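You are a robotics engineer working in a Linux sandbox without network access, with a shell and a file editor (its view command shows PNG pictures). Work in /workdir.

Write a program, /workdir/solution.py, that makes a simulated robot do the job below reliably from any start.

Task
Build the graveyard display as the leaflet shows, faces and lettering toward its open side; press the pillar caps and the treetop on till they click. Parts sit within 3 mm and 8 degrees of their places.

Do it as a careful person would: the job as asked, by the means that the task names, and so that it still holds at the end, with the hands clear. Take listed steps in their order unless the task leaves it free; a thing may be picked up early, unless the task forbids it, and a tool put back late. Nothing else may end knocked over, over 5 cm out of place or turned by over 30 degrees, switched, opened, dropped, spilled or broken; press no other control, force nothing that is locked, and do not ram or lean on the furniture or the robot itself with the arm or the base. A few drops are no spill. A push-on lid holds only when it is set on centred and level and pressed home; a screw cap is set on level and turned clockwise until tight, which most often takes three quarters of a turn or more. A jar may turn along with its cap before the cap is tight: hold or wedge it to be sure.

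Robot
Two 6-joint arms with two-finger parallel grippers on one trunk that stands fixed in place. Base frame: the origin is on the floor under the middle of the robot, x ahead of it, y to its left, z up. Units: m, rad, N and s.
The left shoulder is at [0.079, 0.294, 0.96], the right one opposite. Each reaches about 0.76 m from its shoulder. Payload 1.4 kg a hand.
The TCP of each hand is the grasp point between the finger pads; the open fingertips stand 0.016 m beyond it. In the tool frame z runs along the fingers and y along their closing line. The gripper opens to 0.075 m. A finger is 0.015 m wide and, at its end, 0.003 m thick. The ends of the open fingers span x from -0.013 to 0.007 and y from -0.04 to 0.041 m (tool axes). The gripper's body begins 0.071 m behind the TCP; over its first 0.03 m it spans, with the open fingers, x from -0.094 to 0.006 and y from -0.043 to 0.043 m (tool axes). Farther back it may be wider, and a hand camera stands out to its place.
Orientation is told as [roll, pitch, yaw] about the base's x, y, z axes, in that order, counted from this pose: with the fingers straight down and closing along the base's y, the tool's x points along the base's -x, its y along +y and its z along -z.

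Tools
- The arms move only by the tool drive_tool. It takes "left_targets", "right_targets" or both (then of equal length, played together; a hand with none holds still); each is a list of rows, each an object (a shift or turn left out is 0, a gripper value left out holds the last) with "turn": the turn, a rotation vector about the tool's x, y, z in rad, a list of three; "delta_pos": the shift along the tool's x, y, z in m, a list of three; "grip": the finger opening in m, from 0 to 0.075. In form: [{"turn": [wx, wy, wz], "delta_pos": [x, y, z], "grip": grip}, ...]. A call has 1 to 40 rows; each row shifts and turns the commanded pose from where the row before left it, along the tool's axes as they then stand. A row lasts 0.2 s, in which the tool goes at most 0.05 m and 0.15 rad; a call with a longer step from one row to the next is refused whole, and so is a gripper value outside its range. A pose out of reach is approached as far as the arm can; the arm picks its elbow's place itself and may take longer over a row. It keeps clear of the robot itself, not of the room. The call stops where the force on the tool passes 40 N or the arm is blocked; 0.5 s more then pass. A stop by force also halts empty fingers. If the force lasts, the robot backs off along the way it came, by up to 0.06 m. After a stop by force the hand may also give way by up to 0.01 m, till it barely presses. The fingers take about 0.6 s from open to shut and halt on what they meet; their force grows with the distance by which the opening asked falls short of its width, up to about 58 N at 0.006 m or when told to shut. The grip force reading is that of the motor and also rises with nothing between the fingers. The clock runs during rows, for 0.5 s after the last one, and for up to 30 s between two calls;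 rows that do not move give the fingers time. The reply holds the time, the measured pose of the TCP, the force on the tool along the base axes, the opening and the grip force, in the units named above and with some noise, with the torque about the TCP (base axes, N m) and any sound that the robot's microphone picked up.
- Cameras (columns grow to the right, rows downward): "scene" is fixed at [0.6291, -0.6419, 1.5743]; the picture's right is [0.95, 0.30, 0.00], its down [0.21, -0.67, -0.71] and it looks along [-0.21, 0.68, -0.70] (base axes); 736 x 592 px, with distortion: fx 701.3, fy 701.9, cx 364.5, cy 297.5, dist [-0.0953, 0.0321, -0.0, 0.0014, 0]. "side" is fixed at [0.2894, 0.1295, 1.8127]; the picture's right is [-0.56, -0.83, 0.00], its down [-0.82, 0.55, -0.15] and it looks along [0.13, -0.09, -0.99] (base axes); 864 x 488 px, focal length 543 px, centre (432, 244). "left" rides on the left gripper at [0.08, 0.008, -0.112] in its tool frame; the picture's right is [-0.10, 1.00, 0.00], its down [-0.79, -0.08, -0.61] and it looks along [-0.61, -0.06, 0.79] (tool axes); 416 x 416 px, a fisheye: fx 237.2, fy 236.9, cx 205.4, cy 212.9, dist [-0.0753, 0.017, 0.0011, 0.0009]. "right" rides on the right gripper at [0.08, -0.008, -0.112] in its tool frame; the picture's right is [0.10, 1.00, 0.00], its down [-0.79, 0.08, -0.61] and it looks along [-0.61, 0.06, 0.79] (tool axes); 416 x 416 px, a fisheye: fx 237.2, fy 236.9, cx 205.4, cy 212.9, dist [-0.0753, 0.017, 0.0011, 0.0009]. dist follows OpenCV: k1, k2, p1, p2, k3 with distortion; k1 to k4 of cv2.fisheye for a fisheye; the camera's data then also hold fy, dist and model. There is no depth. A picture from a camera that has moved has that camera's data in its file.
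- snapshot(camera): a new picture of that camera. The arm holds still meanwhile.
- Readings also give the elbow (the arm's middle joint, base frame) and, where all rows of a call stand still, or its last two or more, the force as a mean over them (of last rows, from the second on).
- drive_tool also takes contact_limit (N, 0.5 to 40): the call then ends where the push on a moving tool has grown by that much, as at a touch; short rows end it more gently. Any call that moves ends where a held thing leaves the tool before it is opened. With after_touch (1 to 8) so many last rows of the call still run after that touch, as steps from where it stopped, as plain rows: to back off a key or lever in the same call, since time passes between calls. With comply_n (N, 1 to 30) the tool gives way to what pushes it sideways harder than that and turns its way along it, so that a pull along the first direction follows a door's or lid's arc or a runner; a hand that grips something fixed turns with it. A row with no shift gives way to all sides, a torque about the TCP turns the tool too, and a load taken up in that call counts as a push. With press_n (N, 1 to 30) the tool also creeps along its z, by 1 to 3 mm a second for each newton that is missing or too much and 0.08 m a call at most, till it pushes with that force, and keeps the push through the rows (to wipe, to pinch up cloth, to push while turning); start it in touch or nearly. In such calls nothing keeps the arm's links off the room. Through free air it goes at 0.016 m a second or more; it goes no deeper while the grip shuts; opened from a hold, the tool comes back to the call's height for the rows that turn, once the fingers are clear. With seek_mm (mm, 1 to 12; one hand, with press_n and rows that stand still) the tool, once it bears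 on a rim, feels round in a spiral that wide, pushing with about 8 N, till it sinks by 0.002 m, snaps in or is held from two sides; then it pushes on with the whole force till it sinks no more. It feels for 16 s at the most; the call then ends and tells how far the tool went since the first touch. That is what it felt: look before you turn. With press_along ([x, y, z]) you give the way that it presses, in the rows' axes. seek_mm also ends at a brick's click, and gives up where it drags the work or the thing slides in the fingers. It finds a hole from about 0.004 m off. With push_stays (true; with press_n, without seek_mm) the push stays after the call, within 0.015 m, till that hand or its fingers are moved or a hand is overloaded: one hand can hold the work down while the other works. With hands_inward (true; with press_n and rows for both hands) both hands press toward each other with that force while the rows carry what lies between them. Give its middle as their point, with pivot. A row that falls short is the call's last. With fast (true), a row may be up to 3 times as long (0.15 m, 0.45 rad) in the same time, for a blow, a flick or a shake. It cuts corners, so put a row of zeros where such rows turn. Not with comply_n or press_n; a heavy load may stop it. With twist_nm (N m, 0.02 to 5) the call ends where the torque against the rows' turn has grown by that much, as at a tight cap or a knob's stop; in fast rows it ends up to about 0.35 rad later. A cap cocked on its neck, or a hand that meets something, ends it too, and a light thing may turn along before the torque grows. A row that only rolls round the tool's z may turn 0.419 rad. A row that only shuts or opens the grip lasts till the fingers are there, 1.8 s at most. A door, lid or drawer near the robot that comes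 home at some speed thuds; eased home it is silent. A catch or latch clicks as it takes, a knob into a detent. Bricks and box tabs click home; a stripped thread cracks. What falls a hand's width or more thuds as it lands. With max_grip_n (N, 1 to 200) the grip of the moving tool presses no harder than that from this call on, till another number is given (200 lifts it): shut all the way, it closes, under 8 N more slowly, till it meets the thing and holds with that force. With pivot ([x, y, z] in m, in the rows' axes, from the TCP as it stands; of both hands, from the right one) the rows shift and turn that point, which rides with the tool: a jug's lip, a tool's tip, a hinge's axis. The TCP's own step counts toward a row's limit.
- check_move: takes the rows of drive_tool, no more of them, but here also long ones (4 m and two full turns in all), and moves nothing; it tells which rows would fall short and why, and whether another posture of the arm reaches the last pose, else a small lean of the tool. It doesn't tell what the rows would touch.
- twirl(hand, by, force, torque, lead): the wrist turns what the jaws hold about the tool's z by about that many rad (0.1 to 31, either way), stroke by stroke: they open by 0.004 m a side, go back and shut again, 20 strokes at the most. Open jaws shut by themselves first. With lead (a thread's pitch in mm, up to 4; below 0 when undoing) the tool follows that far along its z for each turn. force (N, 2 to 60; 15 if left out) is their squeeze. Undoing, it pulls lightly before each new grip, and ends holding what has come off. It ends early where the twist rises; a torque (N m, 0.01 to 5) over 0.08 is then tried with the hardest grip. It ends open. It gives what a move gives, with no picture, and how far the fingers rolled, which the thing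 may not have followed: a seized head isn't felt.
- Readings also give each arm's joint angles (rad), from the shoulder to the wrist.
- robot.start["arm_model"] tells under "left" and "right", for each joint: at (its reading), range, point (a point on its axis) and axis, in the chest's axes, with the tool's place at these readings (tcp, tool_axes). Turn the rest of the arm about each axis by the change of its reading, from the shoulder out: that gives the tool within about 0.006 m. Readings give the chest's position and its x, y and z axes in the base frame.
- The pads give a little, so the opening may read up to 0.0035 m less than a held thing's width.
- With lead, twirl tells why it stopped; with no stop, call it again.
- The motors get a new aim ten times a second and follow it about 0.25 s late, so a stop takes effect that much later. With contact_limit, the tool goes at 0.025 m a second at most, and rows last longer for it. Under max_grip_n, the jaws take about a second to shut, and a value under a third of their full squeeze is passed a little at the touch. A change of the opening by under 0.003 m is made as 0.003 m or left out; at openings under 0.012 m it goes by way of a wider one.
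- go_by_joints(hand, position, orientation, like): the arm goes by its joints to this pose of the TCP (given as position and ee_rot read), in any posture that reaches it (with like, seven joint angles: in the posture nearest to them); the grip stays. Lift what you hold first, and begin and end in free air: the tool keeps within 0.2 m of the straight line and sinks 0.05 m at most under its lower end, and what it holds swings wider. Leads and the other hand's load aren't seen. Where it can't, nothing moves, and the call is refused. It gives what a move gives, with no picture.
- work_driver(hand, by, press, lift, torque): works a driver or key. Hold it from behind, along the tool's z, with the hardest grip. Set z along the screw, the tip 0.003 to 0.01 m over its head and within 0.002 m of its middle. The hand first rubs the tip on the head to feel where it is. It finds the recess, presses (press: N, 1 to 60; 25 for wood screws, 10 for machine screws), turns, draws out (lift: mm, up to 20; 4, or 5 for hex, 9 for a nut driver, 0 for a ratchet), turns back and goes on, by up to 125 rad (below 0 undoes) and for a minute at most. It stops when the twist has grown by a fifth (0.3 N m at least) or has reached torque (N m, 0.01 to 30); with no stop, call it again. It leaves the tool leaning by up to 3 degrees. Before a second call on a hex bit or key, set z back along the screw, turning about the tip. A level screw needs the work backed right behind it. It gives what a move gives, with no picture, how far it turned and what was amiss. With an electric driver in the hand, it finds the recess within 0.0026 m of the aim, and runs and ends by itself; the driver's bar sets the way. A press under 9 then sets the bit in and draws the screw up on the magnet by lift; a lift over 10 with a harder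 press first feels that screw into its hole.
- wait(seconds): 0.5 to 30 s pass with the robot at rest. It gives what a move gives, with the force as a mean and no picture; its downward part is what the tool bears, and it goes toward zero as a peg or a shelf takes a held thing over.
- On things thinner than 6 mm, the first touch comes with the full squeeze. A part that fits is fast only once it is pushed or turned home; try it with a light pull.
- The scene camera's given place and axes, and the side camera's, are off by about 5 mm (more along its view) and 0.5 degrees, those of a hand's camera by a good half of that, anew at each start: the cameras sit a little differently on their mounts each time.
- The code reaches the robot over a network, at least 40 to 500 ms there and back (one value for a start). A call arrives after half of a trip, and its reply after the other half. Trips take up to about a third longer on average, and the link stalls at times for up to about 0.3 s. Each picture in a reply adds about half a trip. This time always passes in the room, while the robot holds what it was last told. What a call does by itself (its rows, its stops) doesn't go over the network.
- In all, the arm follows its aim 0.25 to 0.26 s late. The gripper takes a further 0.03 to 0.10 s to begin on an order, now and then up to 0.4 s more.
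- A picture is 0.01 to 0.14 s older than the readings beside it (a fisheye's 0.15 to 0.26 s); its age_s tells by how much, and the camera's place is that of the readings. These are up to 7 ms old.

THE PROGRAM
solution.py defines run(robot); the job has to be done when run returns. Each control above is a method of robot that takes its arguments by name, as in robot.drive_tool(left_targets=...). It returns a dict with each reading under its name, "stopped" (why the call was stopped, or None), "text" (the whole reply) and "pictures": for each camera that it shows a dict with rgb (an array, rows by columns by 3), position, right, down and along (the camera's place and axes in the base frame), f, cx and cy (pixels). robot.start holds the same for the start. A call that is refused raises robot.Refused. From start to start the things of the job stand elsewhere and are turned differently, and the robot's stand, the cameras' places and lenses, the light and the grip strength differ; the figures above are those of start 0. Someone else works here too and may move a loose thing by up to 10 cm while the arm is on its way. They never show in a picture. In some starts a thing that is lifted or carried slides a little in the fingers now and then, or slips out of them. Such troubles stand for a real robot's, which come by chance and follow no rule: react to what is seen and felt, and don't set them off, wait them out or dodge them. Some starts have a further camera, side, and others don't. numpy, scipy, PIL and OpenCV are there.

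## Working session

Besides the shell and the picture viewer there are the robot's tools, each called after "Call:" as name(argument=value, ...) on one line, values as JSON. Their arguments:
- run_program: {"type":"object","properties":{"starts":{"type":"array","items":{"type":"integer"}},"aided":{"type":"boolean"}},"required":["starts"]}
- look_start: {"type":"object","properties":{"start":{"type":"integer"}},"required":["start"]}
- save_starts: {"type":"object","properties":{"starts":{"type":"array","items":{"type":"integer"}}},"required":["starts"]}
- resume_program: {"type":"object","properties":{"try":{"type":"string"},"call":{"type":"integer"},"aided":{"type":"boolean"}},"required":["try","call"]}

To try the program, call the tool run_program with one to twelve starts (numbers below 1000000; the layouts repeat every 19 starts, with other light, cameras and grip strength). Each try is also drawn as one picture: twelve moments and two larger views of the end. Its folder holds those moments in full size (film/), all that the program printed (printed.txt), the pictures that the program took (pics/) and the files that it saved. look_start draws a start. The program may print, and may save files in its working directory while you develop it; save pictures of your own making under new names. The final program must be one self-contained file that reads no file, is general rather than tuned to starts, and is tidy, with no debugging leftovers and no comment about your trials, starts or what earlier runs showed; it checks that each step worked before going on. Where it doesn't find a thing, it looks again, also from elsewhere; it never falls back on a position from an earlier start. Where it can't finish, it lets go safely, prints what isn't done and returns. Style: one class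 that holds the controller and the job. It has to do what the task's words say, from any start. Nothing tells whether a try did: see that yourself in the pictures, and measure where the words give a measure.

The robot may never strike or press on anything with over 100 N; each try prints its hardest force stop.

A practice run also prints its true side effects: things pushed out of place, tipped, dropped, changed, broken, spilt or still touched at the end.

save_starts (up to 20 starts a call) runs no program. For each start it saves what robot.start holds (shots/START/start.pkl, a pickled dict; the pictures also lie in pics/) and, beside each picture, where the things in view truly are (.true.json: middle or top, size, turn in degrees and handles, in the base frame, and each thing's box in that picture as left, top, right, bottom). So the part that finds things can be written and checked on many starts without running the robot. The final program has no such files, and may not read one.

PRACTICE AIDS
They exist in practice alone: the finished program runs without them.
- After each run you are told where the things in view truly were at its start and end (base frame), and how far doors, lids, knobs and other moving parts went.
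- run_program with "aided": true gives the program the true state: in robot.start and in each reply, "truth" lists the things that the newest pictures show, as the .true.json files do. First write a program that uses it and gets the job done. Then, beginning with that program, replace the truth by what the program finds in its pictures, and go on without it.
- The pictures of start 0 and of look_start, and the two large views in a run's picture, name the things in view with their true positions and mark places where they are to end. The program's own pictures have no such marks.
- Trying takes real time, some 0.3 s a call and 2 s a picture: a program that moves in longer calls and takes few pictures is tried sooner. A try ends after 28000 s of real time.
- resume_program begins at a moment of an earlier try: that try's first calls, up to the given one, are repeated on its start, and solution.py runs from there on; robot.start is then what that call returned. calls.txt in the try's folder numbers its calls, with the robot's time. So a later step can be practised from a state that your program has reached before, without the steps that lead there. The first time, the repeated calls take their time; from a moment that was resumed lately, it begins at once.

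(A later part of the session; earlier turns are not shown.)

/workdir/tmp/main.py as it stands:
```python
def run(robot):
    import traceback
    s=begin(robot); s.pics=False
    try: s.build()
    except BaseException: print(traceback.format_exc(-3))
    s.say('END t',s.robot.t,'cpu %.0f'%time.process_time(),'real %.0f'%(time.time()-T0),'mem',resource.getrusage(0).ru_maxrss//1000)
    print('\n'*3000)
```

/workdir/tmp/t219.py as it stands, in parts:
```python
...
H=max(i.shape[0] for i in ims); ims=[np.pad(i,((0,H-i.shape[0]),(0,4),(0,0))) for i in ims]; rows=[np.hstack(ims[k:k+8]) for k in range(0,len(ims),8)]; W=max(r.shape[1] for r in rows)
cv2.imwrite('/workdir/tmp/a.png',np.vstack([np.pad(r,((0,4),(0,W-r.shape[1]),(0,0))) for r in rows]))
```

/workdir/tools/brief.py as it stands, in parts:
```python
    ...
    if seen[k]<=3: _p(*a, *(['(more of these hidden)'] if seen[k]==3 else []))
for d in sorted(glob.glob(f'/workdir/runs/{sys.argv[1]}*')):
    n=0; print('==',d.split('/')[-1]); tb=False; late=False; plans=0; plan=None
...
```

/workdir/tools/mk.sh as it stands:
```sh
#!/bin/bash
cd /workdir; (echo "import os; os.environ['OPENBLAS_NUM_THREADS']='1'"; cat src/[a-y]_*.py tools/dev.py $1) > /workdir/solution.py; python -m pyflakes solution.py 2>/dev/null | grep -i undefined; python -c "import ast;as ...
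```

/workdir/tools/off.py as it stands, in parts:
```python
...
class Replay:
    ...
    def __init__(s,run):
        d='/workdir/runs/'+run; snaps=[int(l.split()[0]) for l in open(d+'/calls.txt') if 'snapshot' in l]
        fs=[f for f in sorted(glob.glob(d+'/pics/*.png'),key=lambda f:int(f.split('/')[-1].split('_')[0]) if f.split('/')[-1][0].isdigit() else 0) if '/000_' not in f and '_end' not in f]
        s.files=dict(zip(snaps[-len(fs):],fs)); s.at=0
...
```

View /workdir/runs/066_start303/film.png

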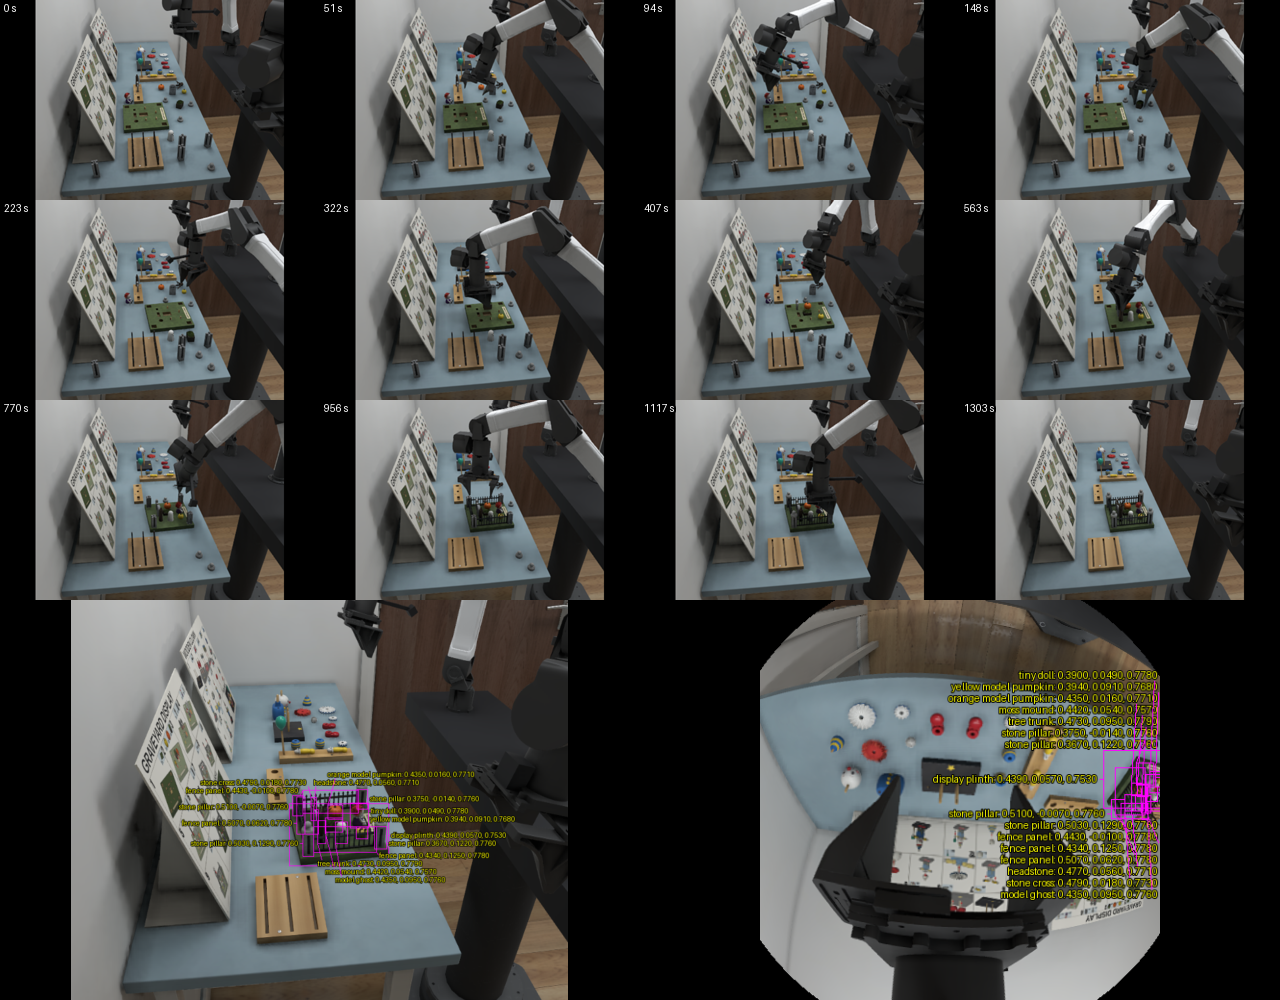

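```bash
cd /workdir; cat > tools/ends.py <<'E'
# ends.py RUNPREFIX [per_run] [first] [count]: tiles the last close-ups of each run -> tmp/a.png
import sys,glob,cv2,numpy as np
per=int(sys.argv[2]) if len(sys.argv)>2 else 2; first=int(sys.argv[3]) if len(sys.argv)>3 else 0; count=int(sys.argv[4]) if len(sys.argv)>4 else 12
tiles=[]
for d in sorted(glob.glob(f'/workdir/runs/{sys.argv[1]}*'))[first:first+count]:
    fs=sorted([f for f in glob.glob(d+'/pics/*.png') if f.split('/')[-1][0].isdigit()],key=lambda f:int(f.split('/')[-1].split('_')[0]))[-4:]
    c=[]
    for f in fs:
        im=cv2.imread(f); x=im.astype(float); m=(x[...,1]>1.45*x[...,0])&(x[...,1]>1.03*x[...,2])&(x[...,1]>15)
        m=cv2.morphologyEx(m.astype(np.uint8),cv2.MORPH_OPEN,np.ones((3,3))); ys,xs=np.nonzero(m)
        if len(xs)<200: continue
        r=int(max(np.percentile(xs,99)-np.percentile(xs,1),np.percentile(ys,99)-np.percentile(ys,1))*0.72)
        cx,cy=int((np.percentile(xs,99)+np.percentile(xs,1))/2),int((np.percentile(ys,99)+np.percentile(ys,1))/2)
        p=cv2.copyMakeBorder(im,300,300,300,300,0)[cy+300-r:cy+300+r,cx+300-r:cx+300+r]
        p=(255*(p/255.)**0.65).astype(np.uint8)[::-1,::-1]
        p=cv2.resize(p,(330,330),interpolation=cv2.INTER_CUBIC); cv2.putText(p,d.split('start')[-1],(4,16),0,0.55,(0,255,255),2)
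        c.append((len(xs),p))
    c=[p for _,p in sorted(c,key=lambda t:-t[0])[:per]]; tiles+=c+[np.zeros((330,330,3),np.uint8)]*(per-len(c))
n=6 if len(tiles)>8 else 4
tiles+=[np.zeros((330,330,3),np.uint8)]*(-len(tiles)%n)
cv2.imwrite('/workdir/tmp/a.png',np.vstack([np.hstack(tiles[i:i+n]) for i in range(0,len(tiles),n)]))
E
python tools/ends.py 066 2; for r in runs/066_start3*; do echo $r $(grep -c "snap" $r/printed.txt) $(grep "PLACED treetop" $r/printed.txt | tail -1 | cut -c1-80); done
```

```text
runs/066_start300 5 638 PLACED treetop [-0.5 -1.0 0.4 -0.4 -3.3 -82.7] True 4 4
runs/066_start301 5 597 PLACED treetop [-0.5 0.5 0.5 0.4 -2.3 -70.9] True 4 4
runs/066_start302 5 675 PLACED treetop [0.1 0.3 0.2 0.6 -2.4 -70.7] True 4 4
runs/066_start303 5 628 PLACED treetop [1.3 0.3 0.8 1.4 -1.5 37.9] True 4 4
runs/066_start304 5 648 PLACED treetop [0.3 -0.6 0.4 0.9 -0.1 43.6] True 4 4
runs/066_start305 0
runs/066_start306 5 610 PLACED treetop [0.6 0.7 0.4 0.2 -1.1 -83.9] True 3 3
runs/066_start307 5 589 PLACED treetop [0.1 0.3 0.2 -0.1 -2.4 -100.8] True 4 4
runs/066_start308 5 601 PLACED treetop [-0.8 0.5 0.2 0.4 -1.6 -70.7] True 4 4
runs/066_start309 4 1189 PLACED treetop [-0.8 -1.0 3.0 5.5 -0.9 169.1] True 1 4
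runs/066_start310 5 681 PLACED treetop [-0.5 0.1 0.3 0.3 -2.9 -71.6] True 4 4
runs/066_start311 5 885 PLACED treetop [0.2 -0.0 0.2 0.3 -1.2 -89.4] True 4 4
```

View /workdir/tmp/a.png

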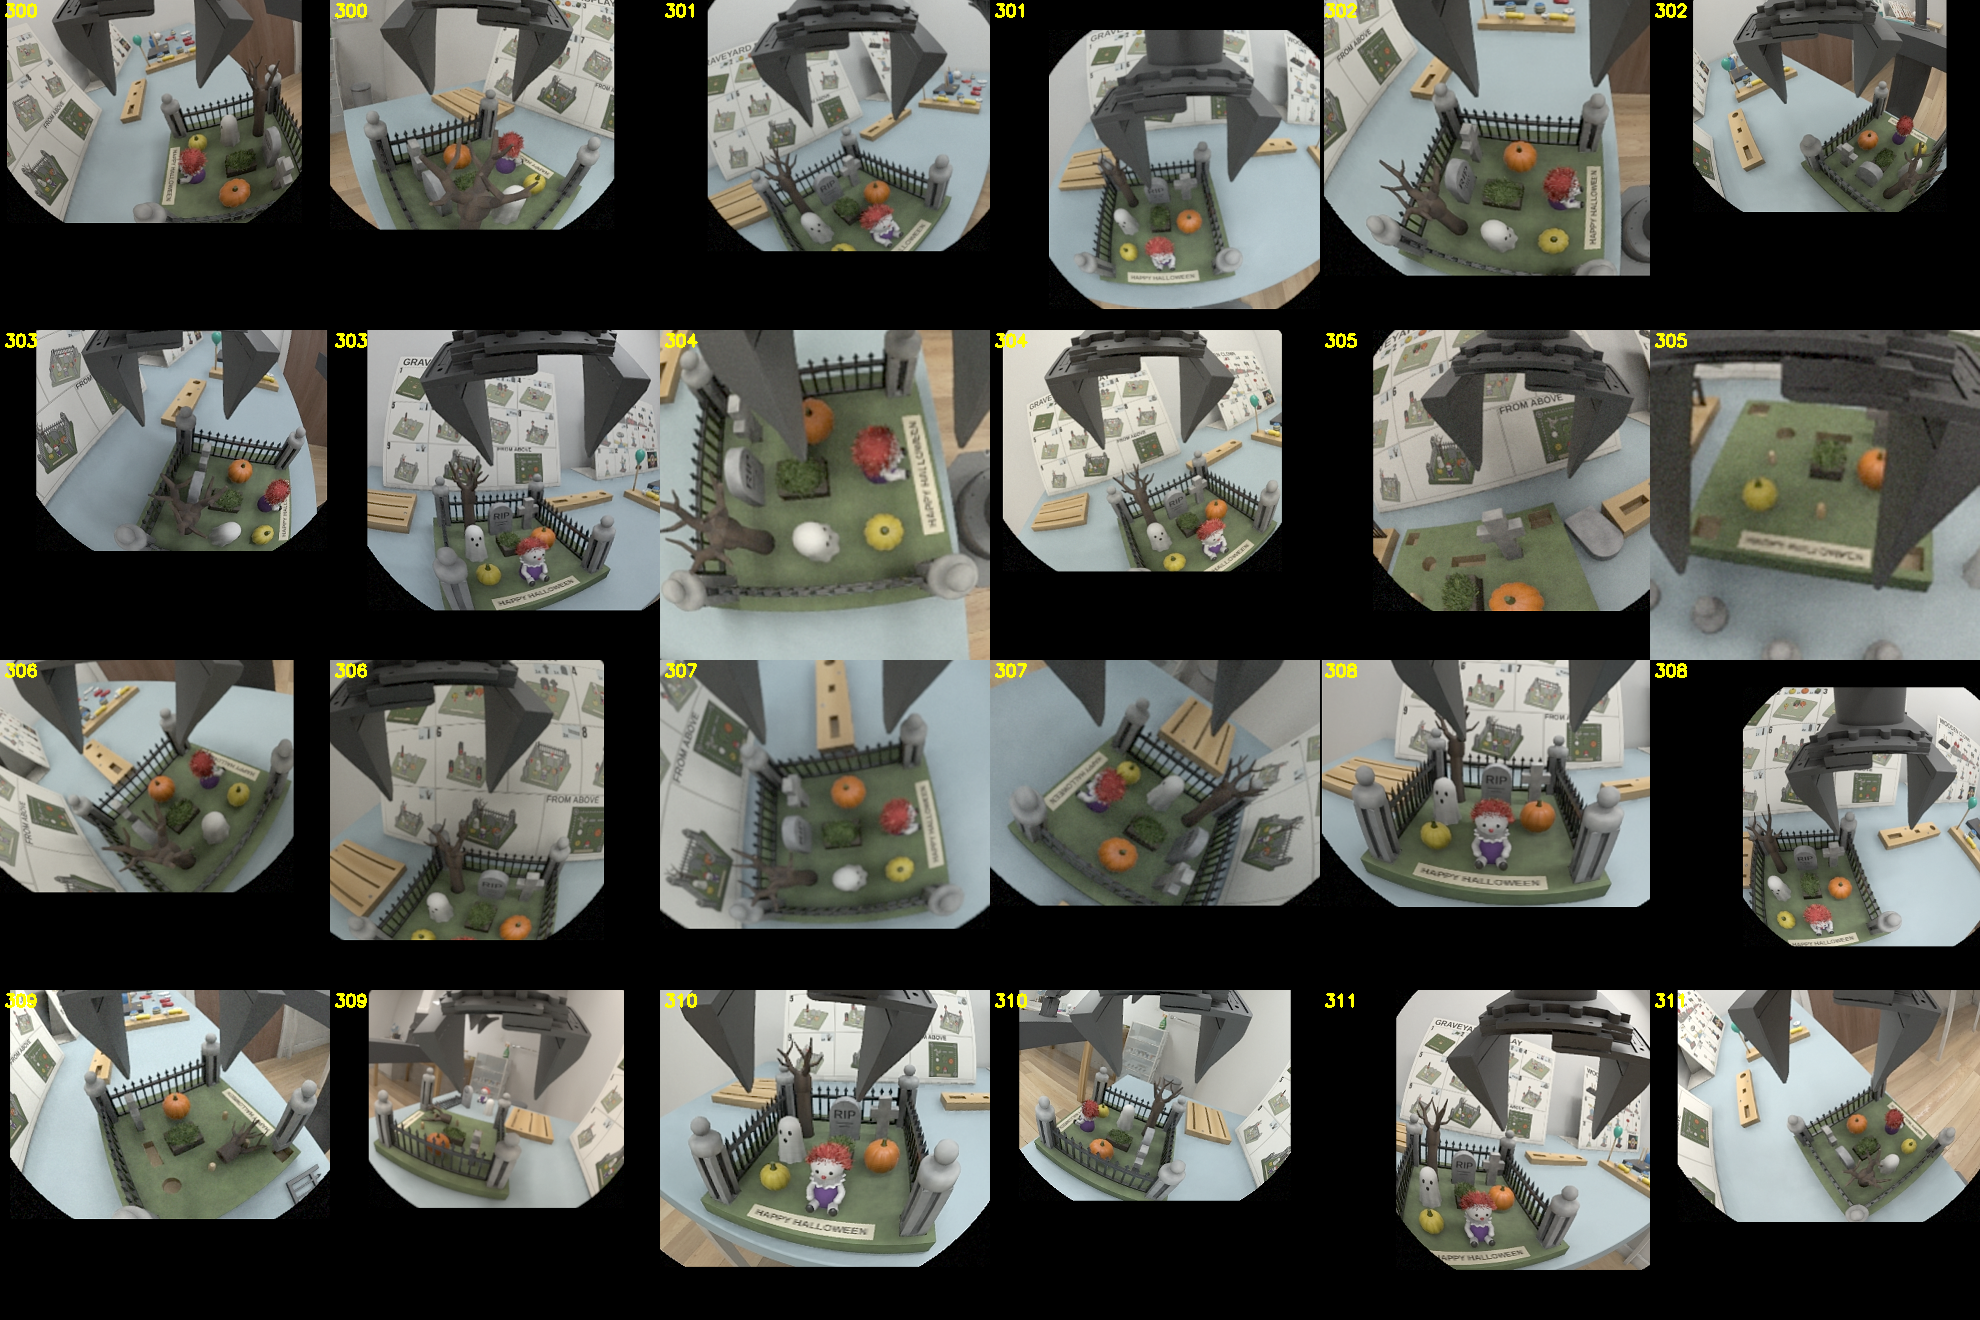

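```bash
cd /workdir; cat tools/dry.py; (timeout 560 python tools/dry.py 0 1 2 3 4 5 6 7 8 > tmp/dryA.txt 2>&1 &) ; timeout 560 python tools/dry.py 9 10 11 12 13 14 15 16 17 18 > tmp/dryB.txt 2>&1; sleep 5; cat tmp/dryA.txt tmp/dryB.txt | cut -c1-260
```

```text
exec(open('/workdir/tools/off.py').read())
os.chdir('/workdir/tmp/out')
class Dry(Dev):
    quiet=True
    def follow(s,arm,path,rest=0,free=True,**o):
        arm.angles=arm.command=path[-1]; s.robot.n+=1
        if o.get('grip') is not None: arm.gap=o['grip']
        return {'stopped':None}
    def send(s,arm,commands,grip=None,**o):
        if grip is not None: arm.gap=grip if grip>.003 or not s.width else s.width; arm.gap=arm.gap if grip else s.width; arm.squeeze=20
    width=0
    def pinch(s,thing,move):
        s.width=move.width
        try: Builder.pinch(s,thing,move)
        finally: s.width=0
    def draw_out(s,*a): pass
    def snapshot(s,arm): return None
    def track(s,*a): return True
    def track_held(s,*a): pass
    def screened(s,*a): return False
    def watch_plinth(s,v): return True
    def notice_gaps(s,v): pass
    def inspect(s,t):
        if t.signs[36]>t.signs[0]+.3 and t.kind.name=='headstone': t.place=t.place@FACE_SPINS[36]
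        t.faced=True
    def audit(s): pass
    def search(s,t): t.searches+=1
    def keep(s,tag): pass
    def click(s,*a): return True
    def insert(s,thing,seat,move):
        arm=move.arm; goal=s.seat_pose(seat)@pose(rotation=s.seat_pose(seat)[:3,:3].T@(move.tool@inverse(move.held))[:3,:3])@inverse(thing.place)
        s.travel(arm,shifted(goal,Z*(seat.depth+HOVER))); s.check_room(arm,goal,move.width,[thing]); s.glide(arm,goal); thing.fast=seat.kind.name=='cap'
    def note(s,what,*a):
        if what=='trouble':
            s.log.append((str(a[0]) if type(a[0]) is RuntimeError else __import__('traceback').format_exc(-3))+':'+(s.busy.kind.name if s.busy else ''))
            if len(s.log)>s.stop: raise KeyboardInterrupt
        if what=='plan': s.costs.append((a[1],a[2].cost))
        if what in('plan','trouble','drag','handle','fork') and not s.quiet: Dev.note(s,what,*a)
def dry(run,n=None,quiet=True,stop=8,go=True):
    fs=sorted(glob.glob(f'/workdir/runs/{run}/state_*.pkl')); f=[x for x in fs if int(x[-8:-4])>=25][0] if n is None else [x for x in fs if int(x[-8:-4])<=n][-1]
    s=restored(Dry,NoRobot(),f); s.quiet,s.log,s.costs,s.stop,s.surveyed=quiet,[],[],stop,True
    for a in s.arms:
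        if 'fixed' in run: a.angles=a.command=s.readings_for(a,pose((0.28,0.45*a.side,0.98),hand_turn(0,15*DEG))); a.parked=True
    for t in s.things: t.failures=0 if n is None else t.failures; t.setbacks=0
    if not go: return s
    t0=time.process_time()
    try: s.build()
    except KeyboardInterrupt: print('gave up at',next(x.name for x in SEATS if not s.done(x)))
    print(run,'moves',len(s.costs),'drags',s.drags,'cpu %.0f'%(time.process_time()-t0),dict(Counter(s.log)),[(n,round(float(c))) for n,c in s.costs if c>4],flush=True)
    return s
RUNS={k:f'fixed{k}' for k in range(19)}
def why(s,t,st=None,top=6):
    g=grasp_table(t.kind); st=st or s.source_station(t,g); obs=s.obstacles([t]); names=['beam','furn']+[x.kind.name for x in s.things if x is not t and not x.lost]
    print(t.kind.name,f1(st.place[:3,3]*1e3),'up',f1(st.place[2,:3]),'yaw %.0f'%(yaw_of(st.place)/DEG),'hopeful',np.isfinite(st.costs).sum((1,2)))
    for i,arm in enumerate(s.arms):
        I=np.argwhere(np.isfinite(st.costs[i])); I=I[s.chance.permutation(len(I))[:400]]; rows=[]
        for f,v in I:
            T=st.place@g.tools[f,v]; P,strain=s.strain(arm,approaches(T[None],st.rise)[:,0]); rows.append((s.room_for(arm,P,g.openings[f,v],obs).min()-9*np.isinf(strain.max()),f,v,T,P,strain))
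        rows.sort(key=lambda r:-r[0]); seen=set()
        for r,f,v,T,P,strain in rows:
            k=(round(lean_of(T),1),round(np.arctan2(T[1,2],T[0,2]),1))
            if k in seen or len(seen)>=top: continue
            seen.add(k); own=s.room_for(arm,P,g.openings[f,v],[])
            print('  ',arm.name,'tilt %.0f bear %.0f z%.0f'%(180-lean_of(T)/DEG,np.arctan2(T[1,2],T[0,2])/DEG,apply(g.held[f,v],g.spots[f])[2]*1e3),'strain %.1f %.1f'%(strain[0],strain.max()),'tab %.1f'%(own.min()*1e3),[(n,round(float(q.min())*1e3),int(q.argmin())) for n,o in zip(names,obs) for q in [s.room_for(arm,P,g.openings[f,v],[o])] if q.min()<min(own.min()-1e-4,.003)][:3])
def route_why(s,arm,goal,gap):
    other=s.other(arm); names=['beam','furn']+[x.kind.name for x in s.things if x is not arm.held and not x.lost]+['other']
    obs=s.obstacles([arm.held])+[s.arm_obstacle(other,s.posture(other),other.gap,0.03)]; load=apply(arm.held.place,arm.held.kind.points) if arm.held else None
    for nm,q in (('start',s.posture(arm)),('goal',goal)):
        T=arm.root.place@arm_frames(arm.side,q)[6]; own=s.room_for(arm,q[None],gap,[],False,load,.03)[0]
        print('   ',arm.name,nm,f1(T[:3,3]*1e3),'tilt %.0f'%(180-lean_of(T)/DEG),q.round(2),'held' if arm.held else '','gap %.0f own %.0f'%(gap*1e3,own*1e3),[(n,round(float(r)*1e3)) for n,o in zip(names,obs) for r in s.room_for(arm,q[None],gap,[o],False,load,.03) if r<min(own,.02)-1e-4])
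def _route(s,arm,goal,gap,strictness):
    r=Builder.route(s,arm,goal,gap,strictness)
    if r is None and strictness<.31 and len(s.log)<2: route_why(s,arm,goal,gap)
    return r
Dry.route=_route
if __name__=='__main__' and 'dry.py' in sys.argv[0]:
    for k in [int(x) for x in sys.argv[1:] if x!='v'] or RUNS: dry(RUNS[k],quiet='v' not in sys.argv)
The graveyard display is built.
fixed0 moves 22 drags 1 cpu 22 {} [('doll', 5), ('treetop', 10)]
The graveyard display is built.
fixed1 moves 20 drags 0 cpu 22 {} [('yellow pumpkin', 5), ('mound', 4), ('treetop', 10)]
The graveyard display is built.
fixed2 moves 25 drags 0 cpu 29 {} [('headstone', 15), ('headstone', 7), ('back right cap', 13), ('front right cap', 11), ('front right cap', 6), ('treetop', 9), ('treetop', 5)]
The graveyard display is built.
fixed3 moves 22 drags 0 cpu 23 {} [('mound', 6), ('back right cap', 5), ('treetop', 8)]
The graveyard display is built.
fixed4 moves 21 drags 1 cpu 17 {} [('mound', 5), ('treetop', 11), ('treetop', 5)]
The graveyard display is built.
fixed5 moves 26 drags 1 cpu 26 {} [('headstone', 4), ('doll', 6), ('back right cap', 4), ('treetop', 12)]
The graveyard display is built.
fixed6 moves 26 drags 1 cpu 25 {} [('mound', 9), ('mound', 4), ('headstone', 12), ('ghost', 9), ('treetop', 9), ('treetop', 5)]
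The graveyard display is built.
fixed7 moves 29 drags 1 cpu 46 {} [('cross', 10), ('trunk', 11), ('left fence', 6), ('right fence', 6), ('back right cap', 5), ('treetop', 15), ('treetop', 9), ('treetop', 5)]
The graveyard display is built.
fixed8 moves 24 drags 1 cpu 22 {} [('treetop', 25), ('treetop', 5)]
Setback: no way to move the pillar.
The graveyard display is built.
fixed9 moves 28 drags 1 cpu 34 {'no way to move the pillar:pillar': 1} [('headstone', 5), ('front right pillar', 16), ('left fence', 8), ('right fence', 5), ('back right cap', 10), ('back right cap', 5), ('treetop', 10)]
The graveyard display is built.
fixed10 moves 25 drags 1 cpu 22 {} [('doll', 4), ('back fence', 5), ('left fence', 8), ('right fence', 4), ('treetop', 9), ('treetop', 6)]
The graveyard display is built.
fixed11 moves 24 drags 1 cpu 20 {} [('mound', 6), ('treetop', 11)]
The graveyard display is built.
fixed12 moves 23 drags 0 cpu 24 {} [('mound', 4), ('front right cap', 5), ('treetop', 10), ('treetop', 5)]
The graveyard display is built.
fixed13 moves 23 drags 0 cpu 39 {} [('mound', 8), ('front right cap', 5), ('treetop', 15), ('treetop', 9)]
The graveyard display is built.
fixed14 moves 24 drags 1 cpu 21 {} [('yellow pumpkin', 4), ('mound', 6), ('left fence', 8), ('right fence', 4), ('back right cap', 5), ('front right cap', 7), ('treetop', 10)]
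The graveyard display is built.
fixed15 moves 23 drags 1 cpu 14 {} [('yellow pumpkin', 8), ('right fence', 6), ('front left cap', 9), ('front right cap', 5), ('treetop', 5)]
The graveyard display is built.
fixed16 moves 24 drags 1 cpu 20 {} [('front right cap', 7), ('treetop', 6)]
The graveyard display is built.
fixed17 moves 25 drags 1 cpu 21 {} [('ghost', 5), ('front right cap', 7), ('treetop', 9), ('treetop', 5)]
The graveyard display is built.
fixed18 moves 22 drags 1 cpu 25 {} [('treetop', 8)]
```

```bash
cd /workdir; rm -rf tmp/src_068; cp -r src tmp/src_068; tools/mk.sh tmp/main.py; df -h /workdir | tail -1
```

```text
/dev/vda        252G   11G   71G  13% /
```

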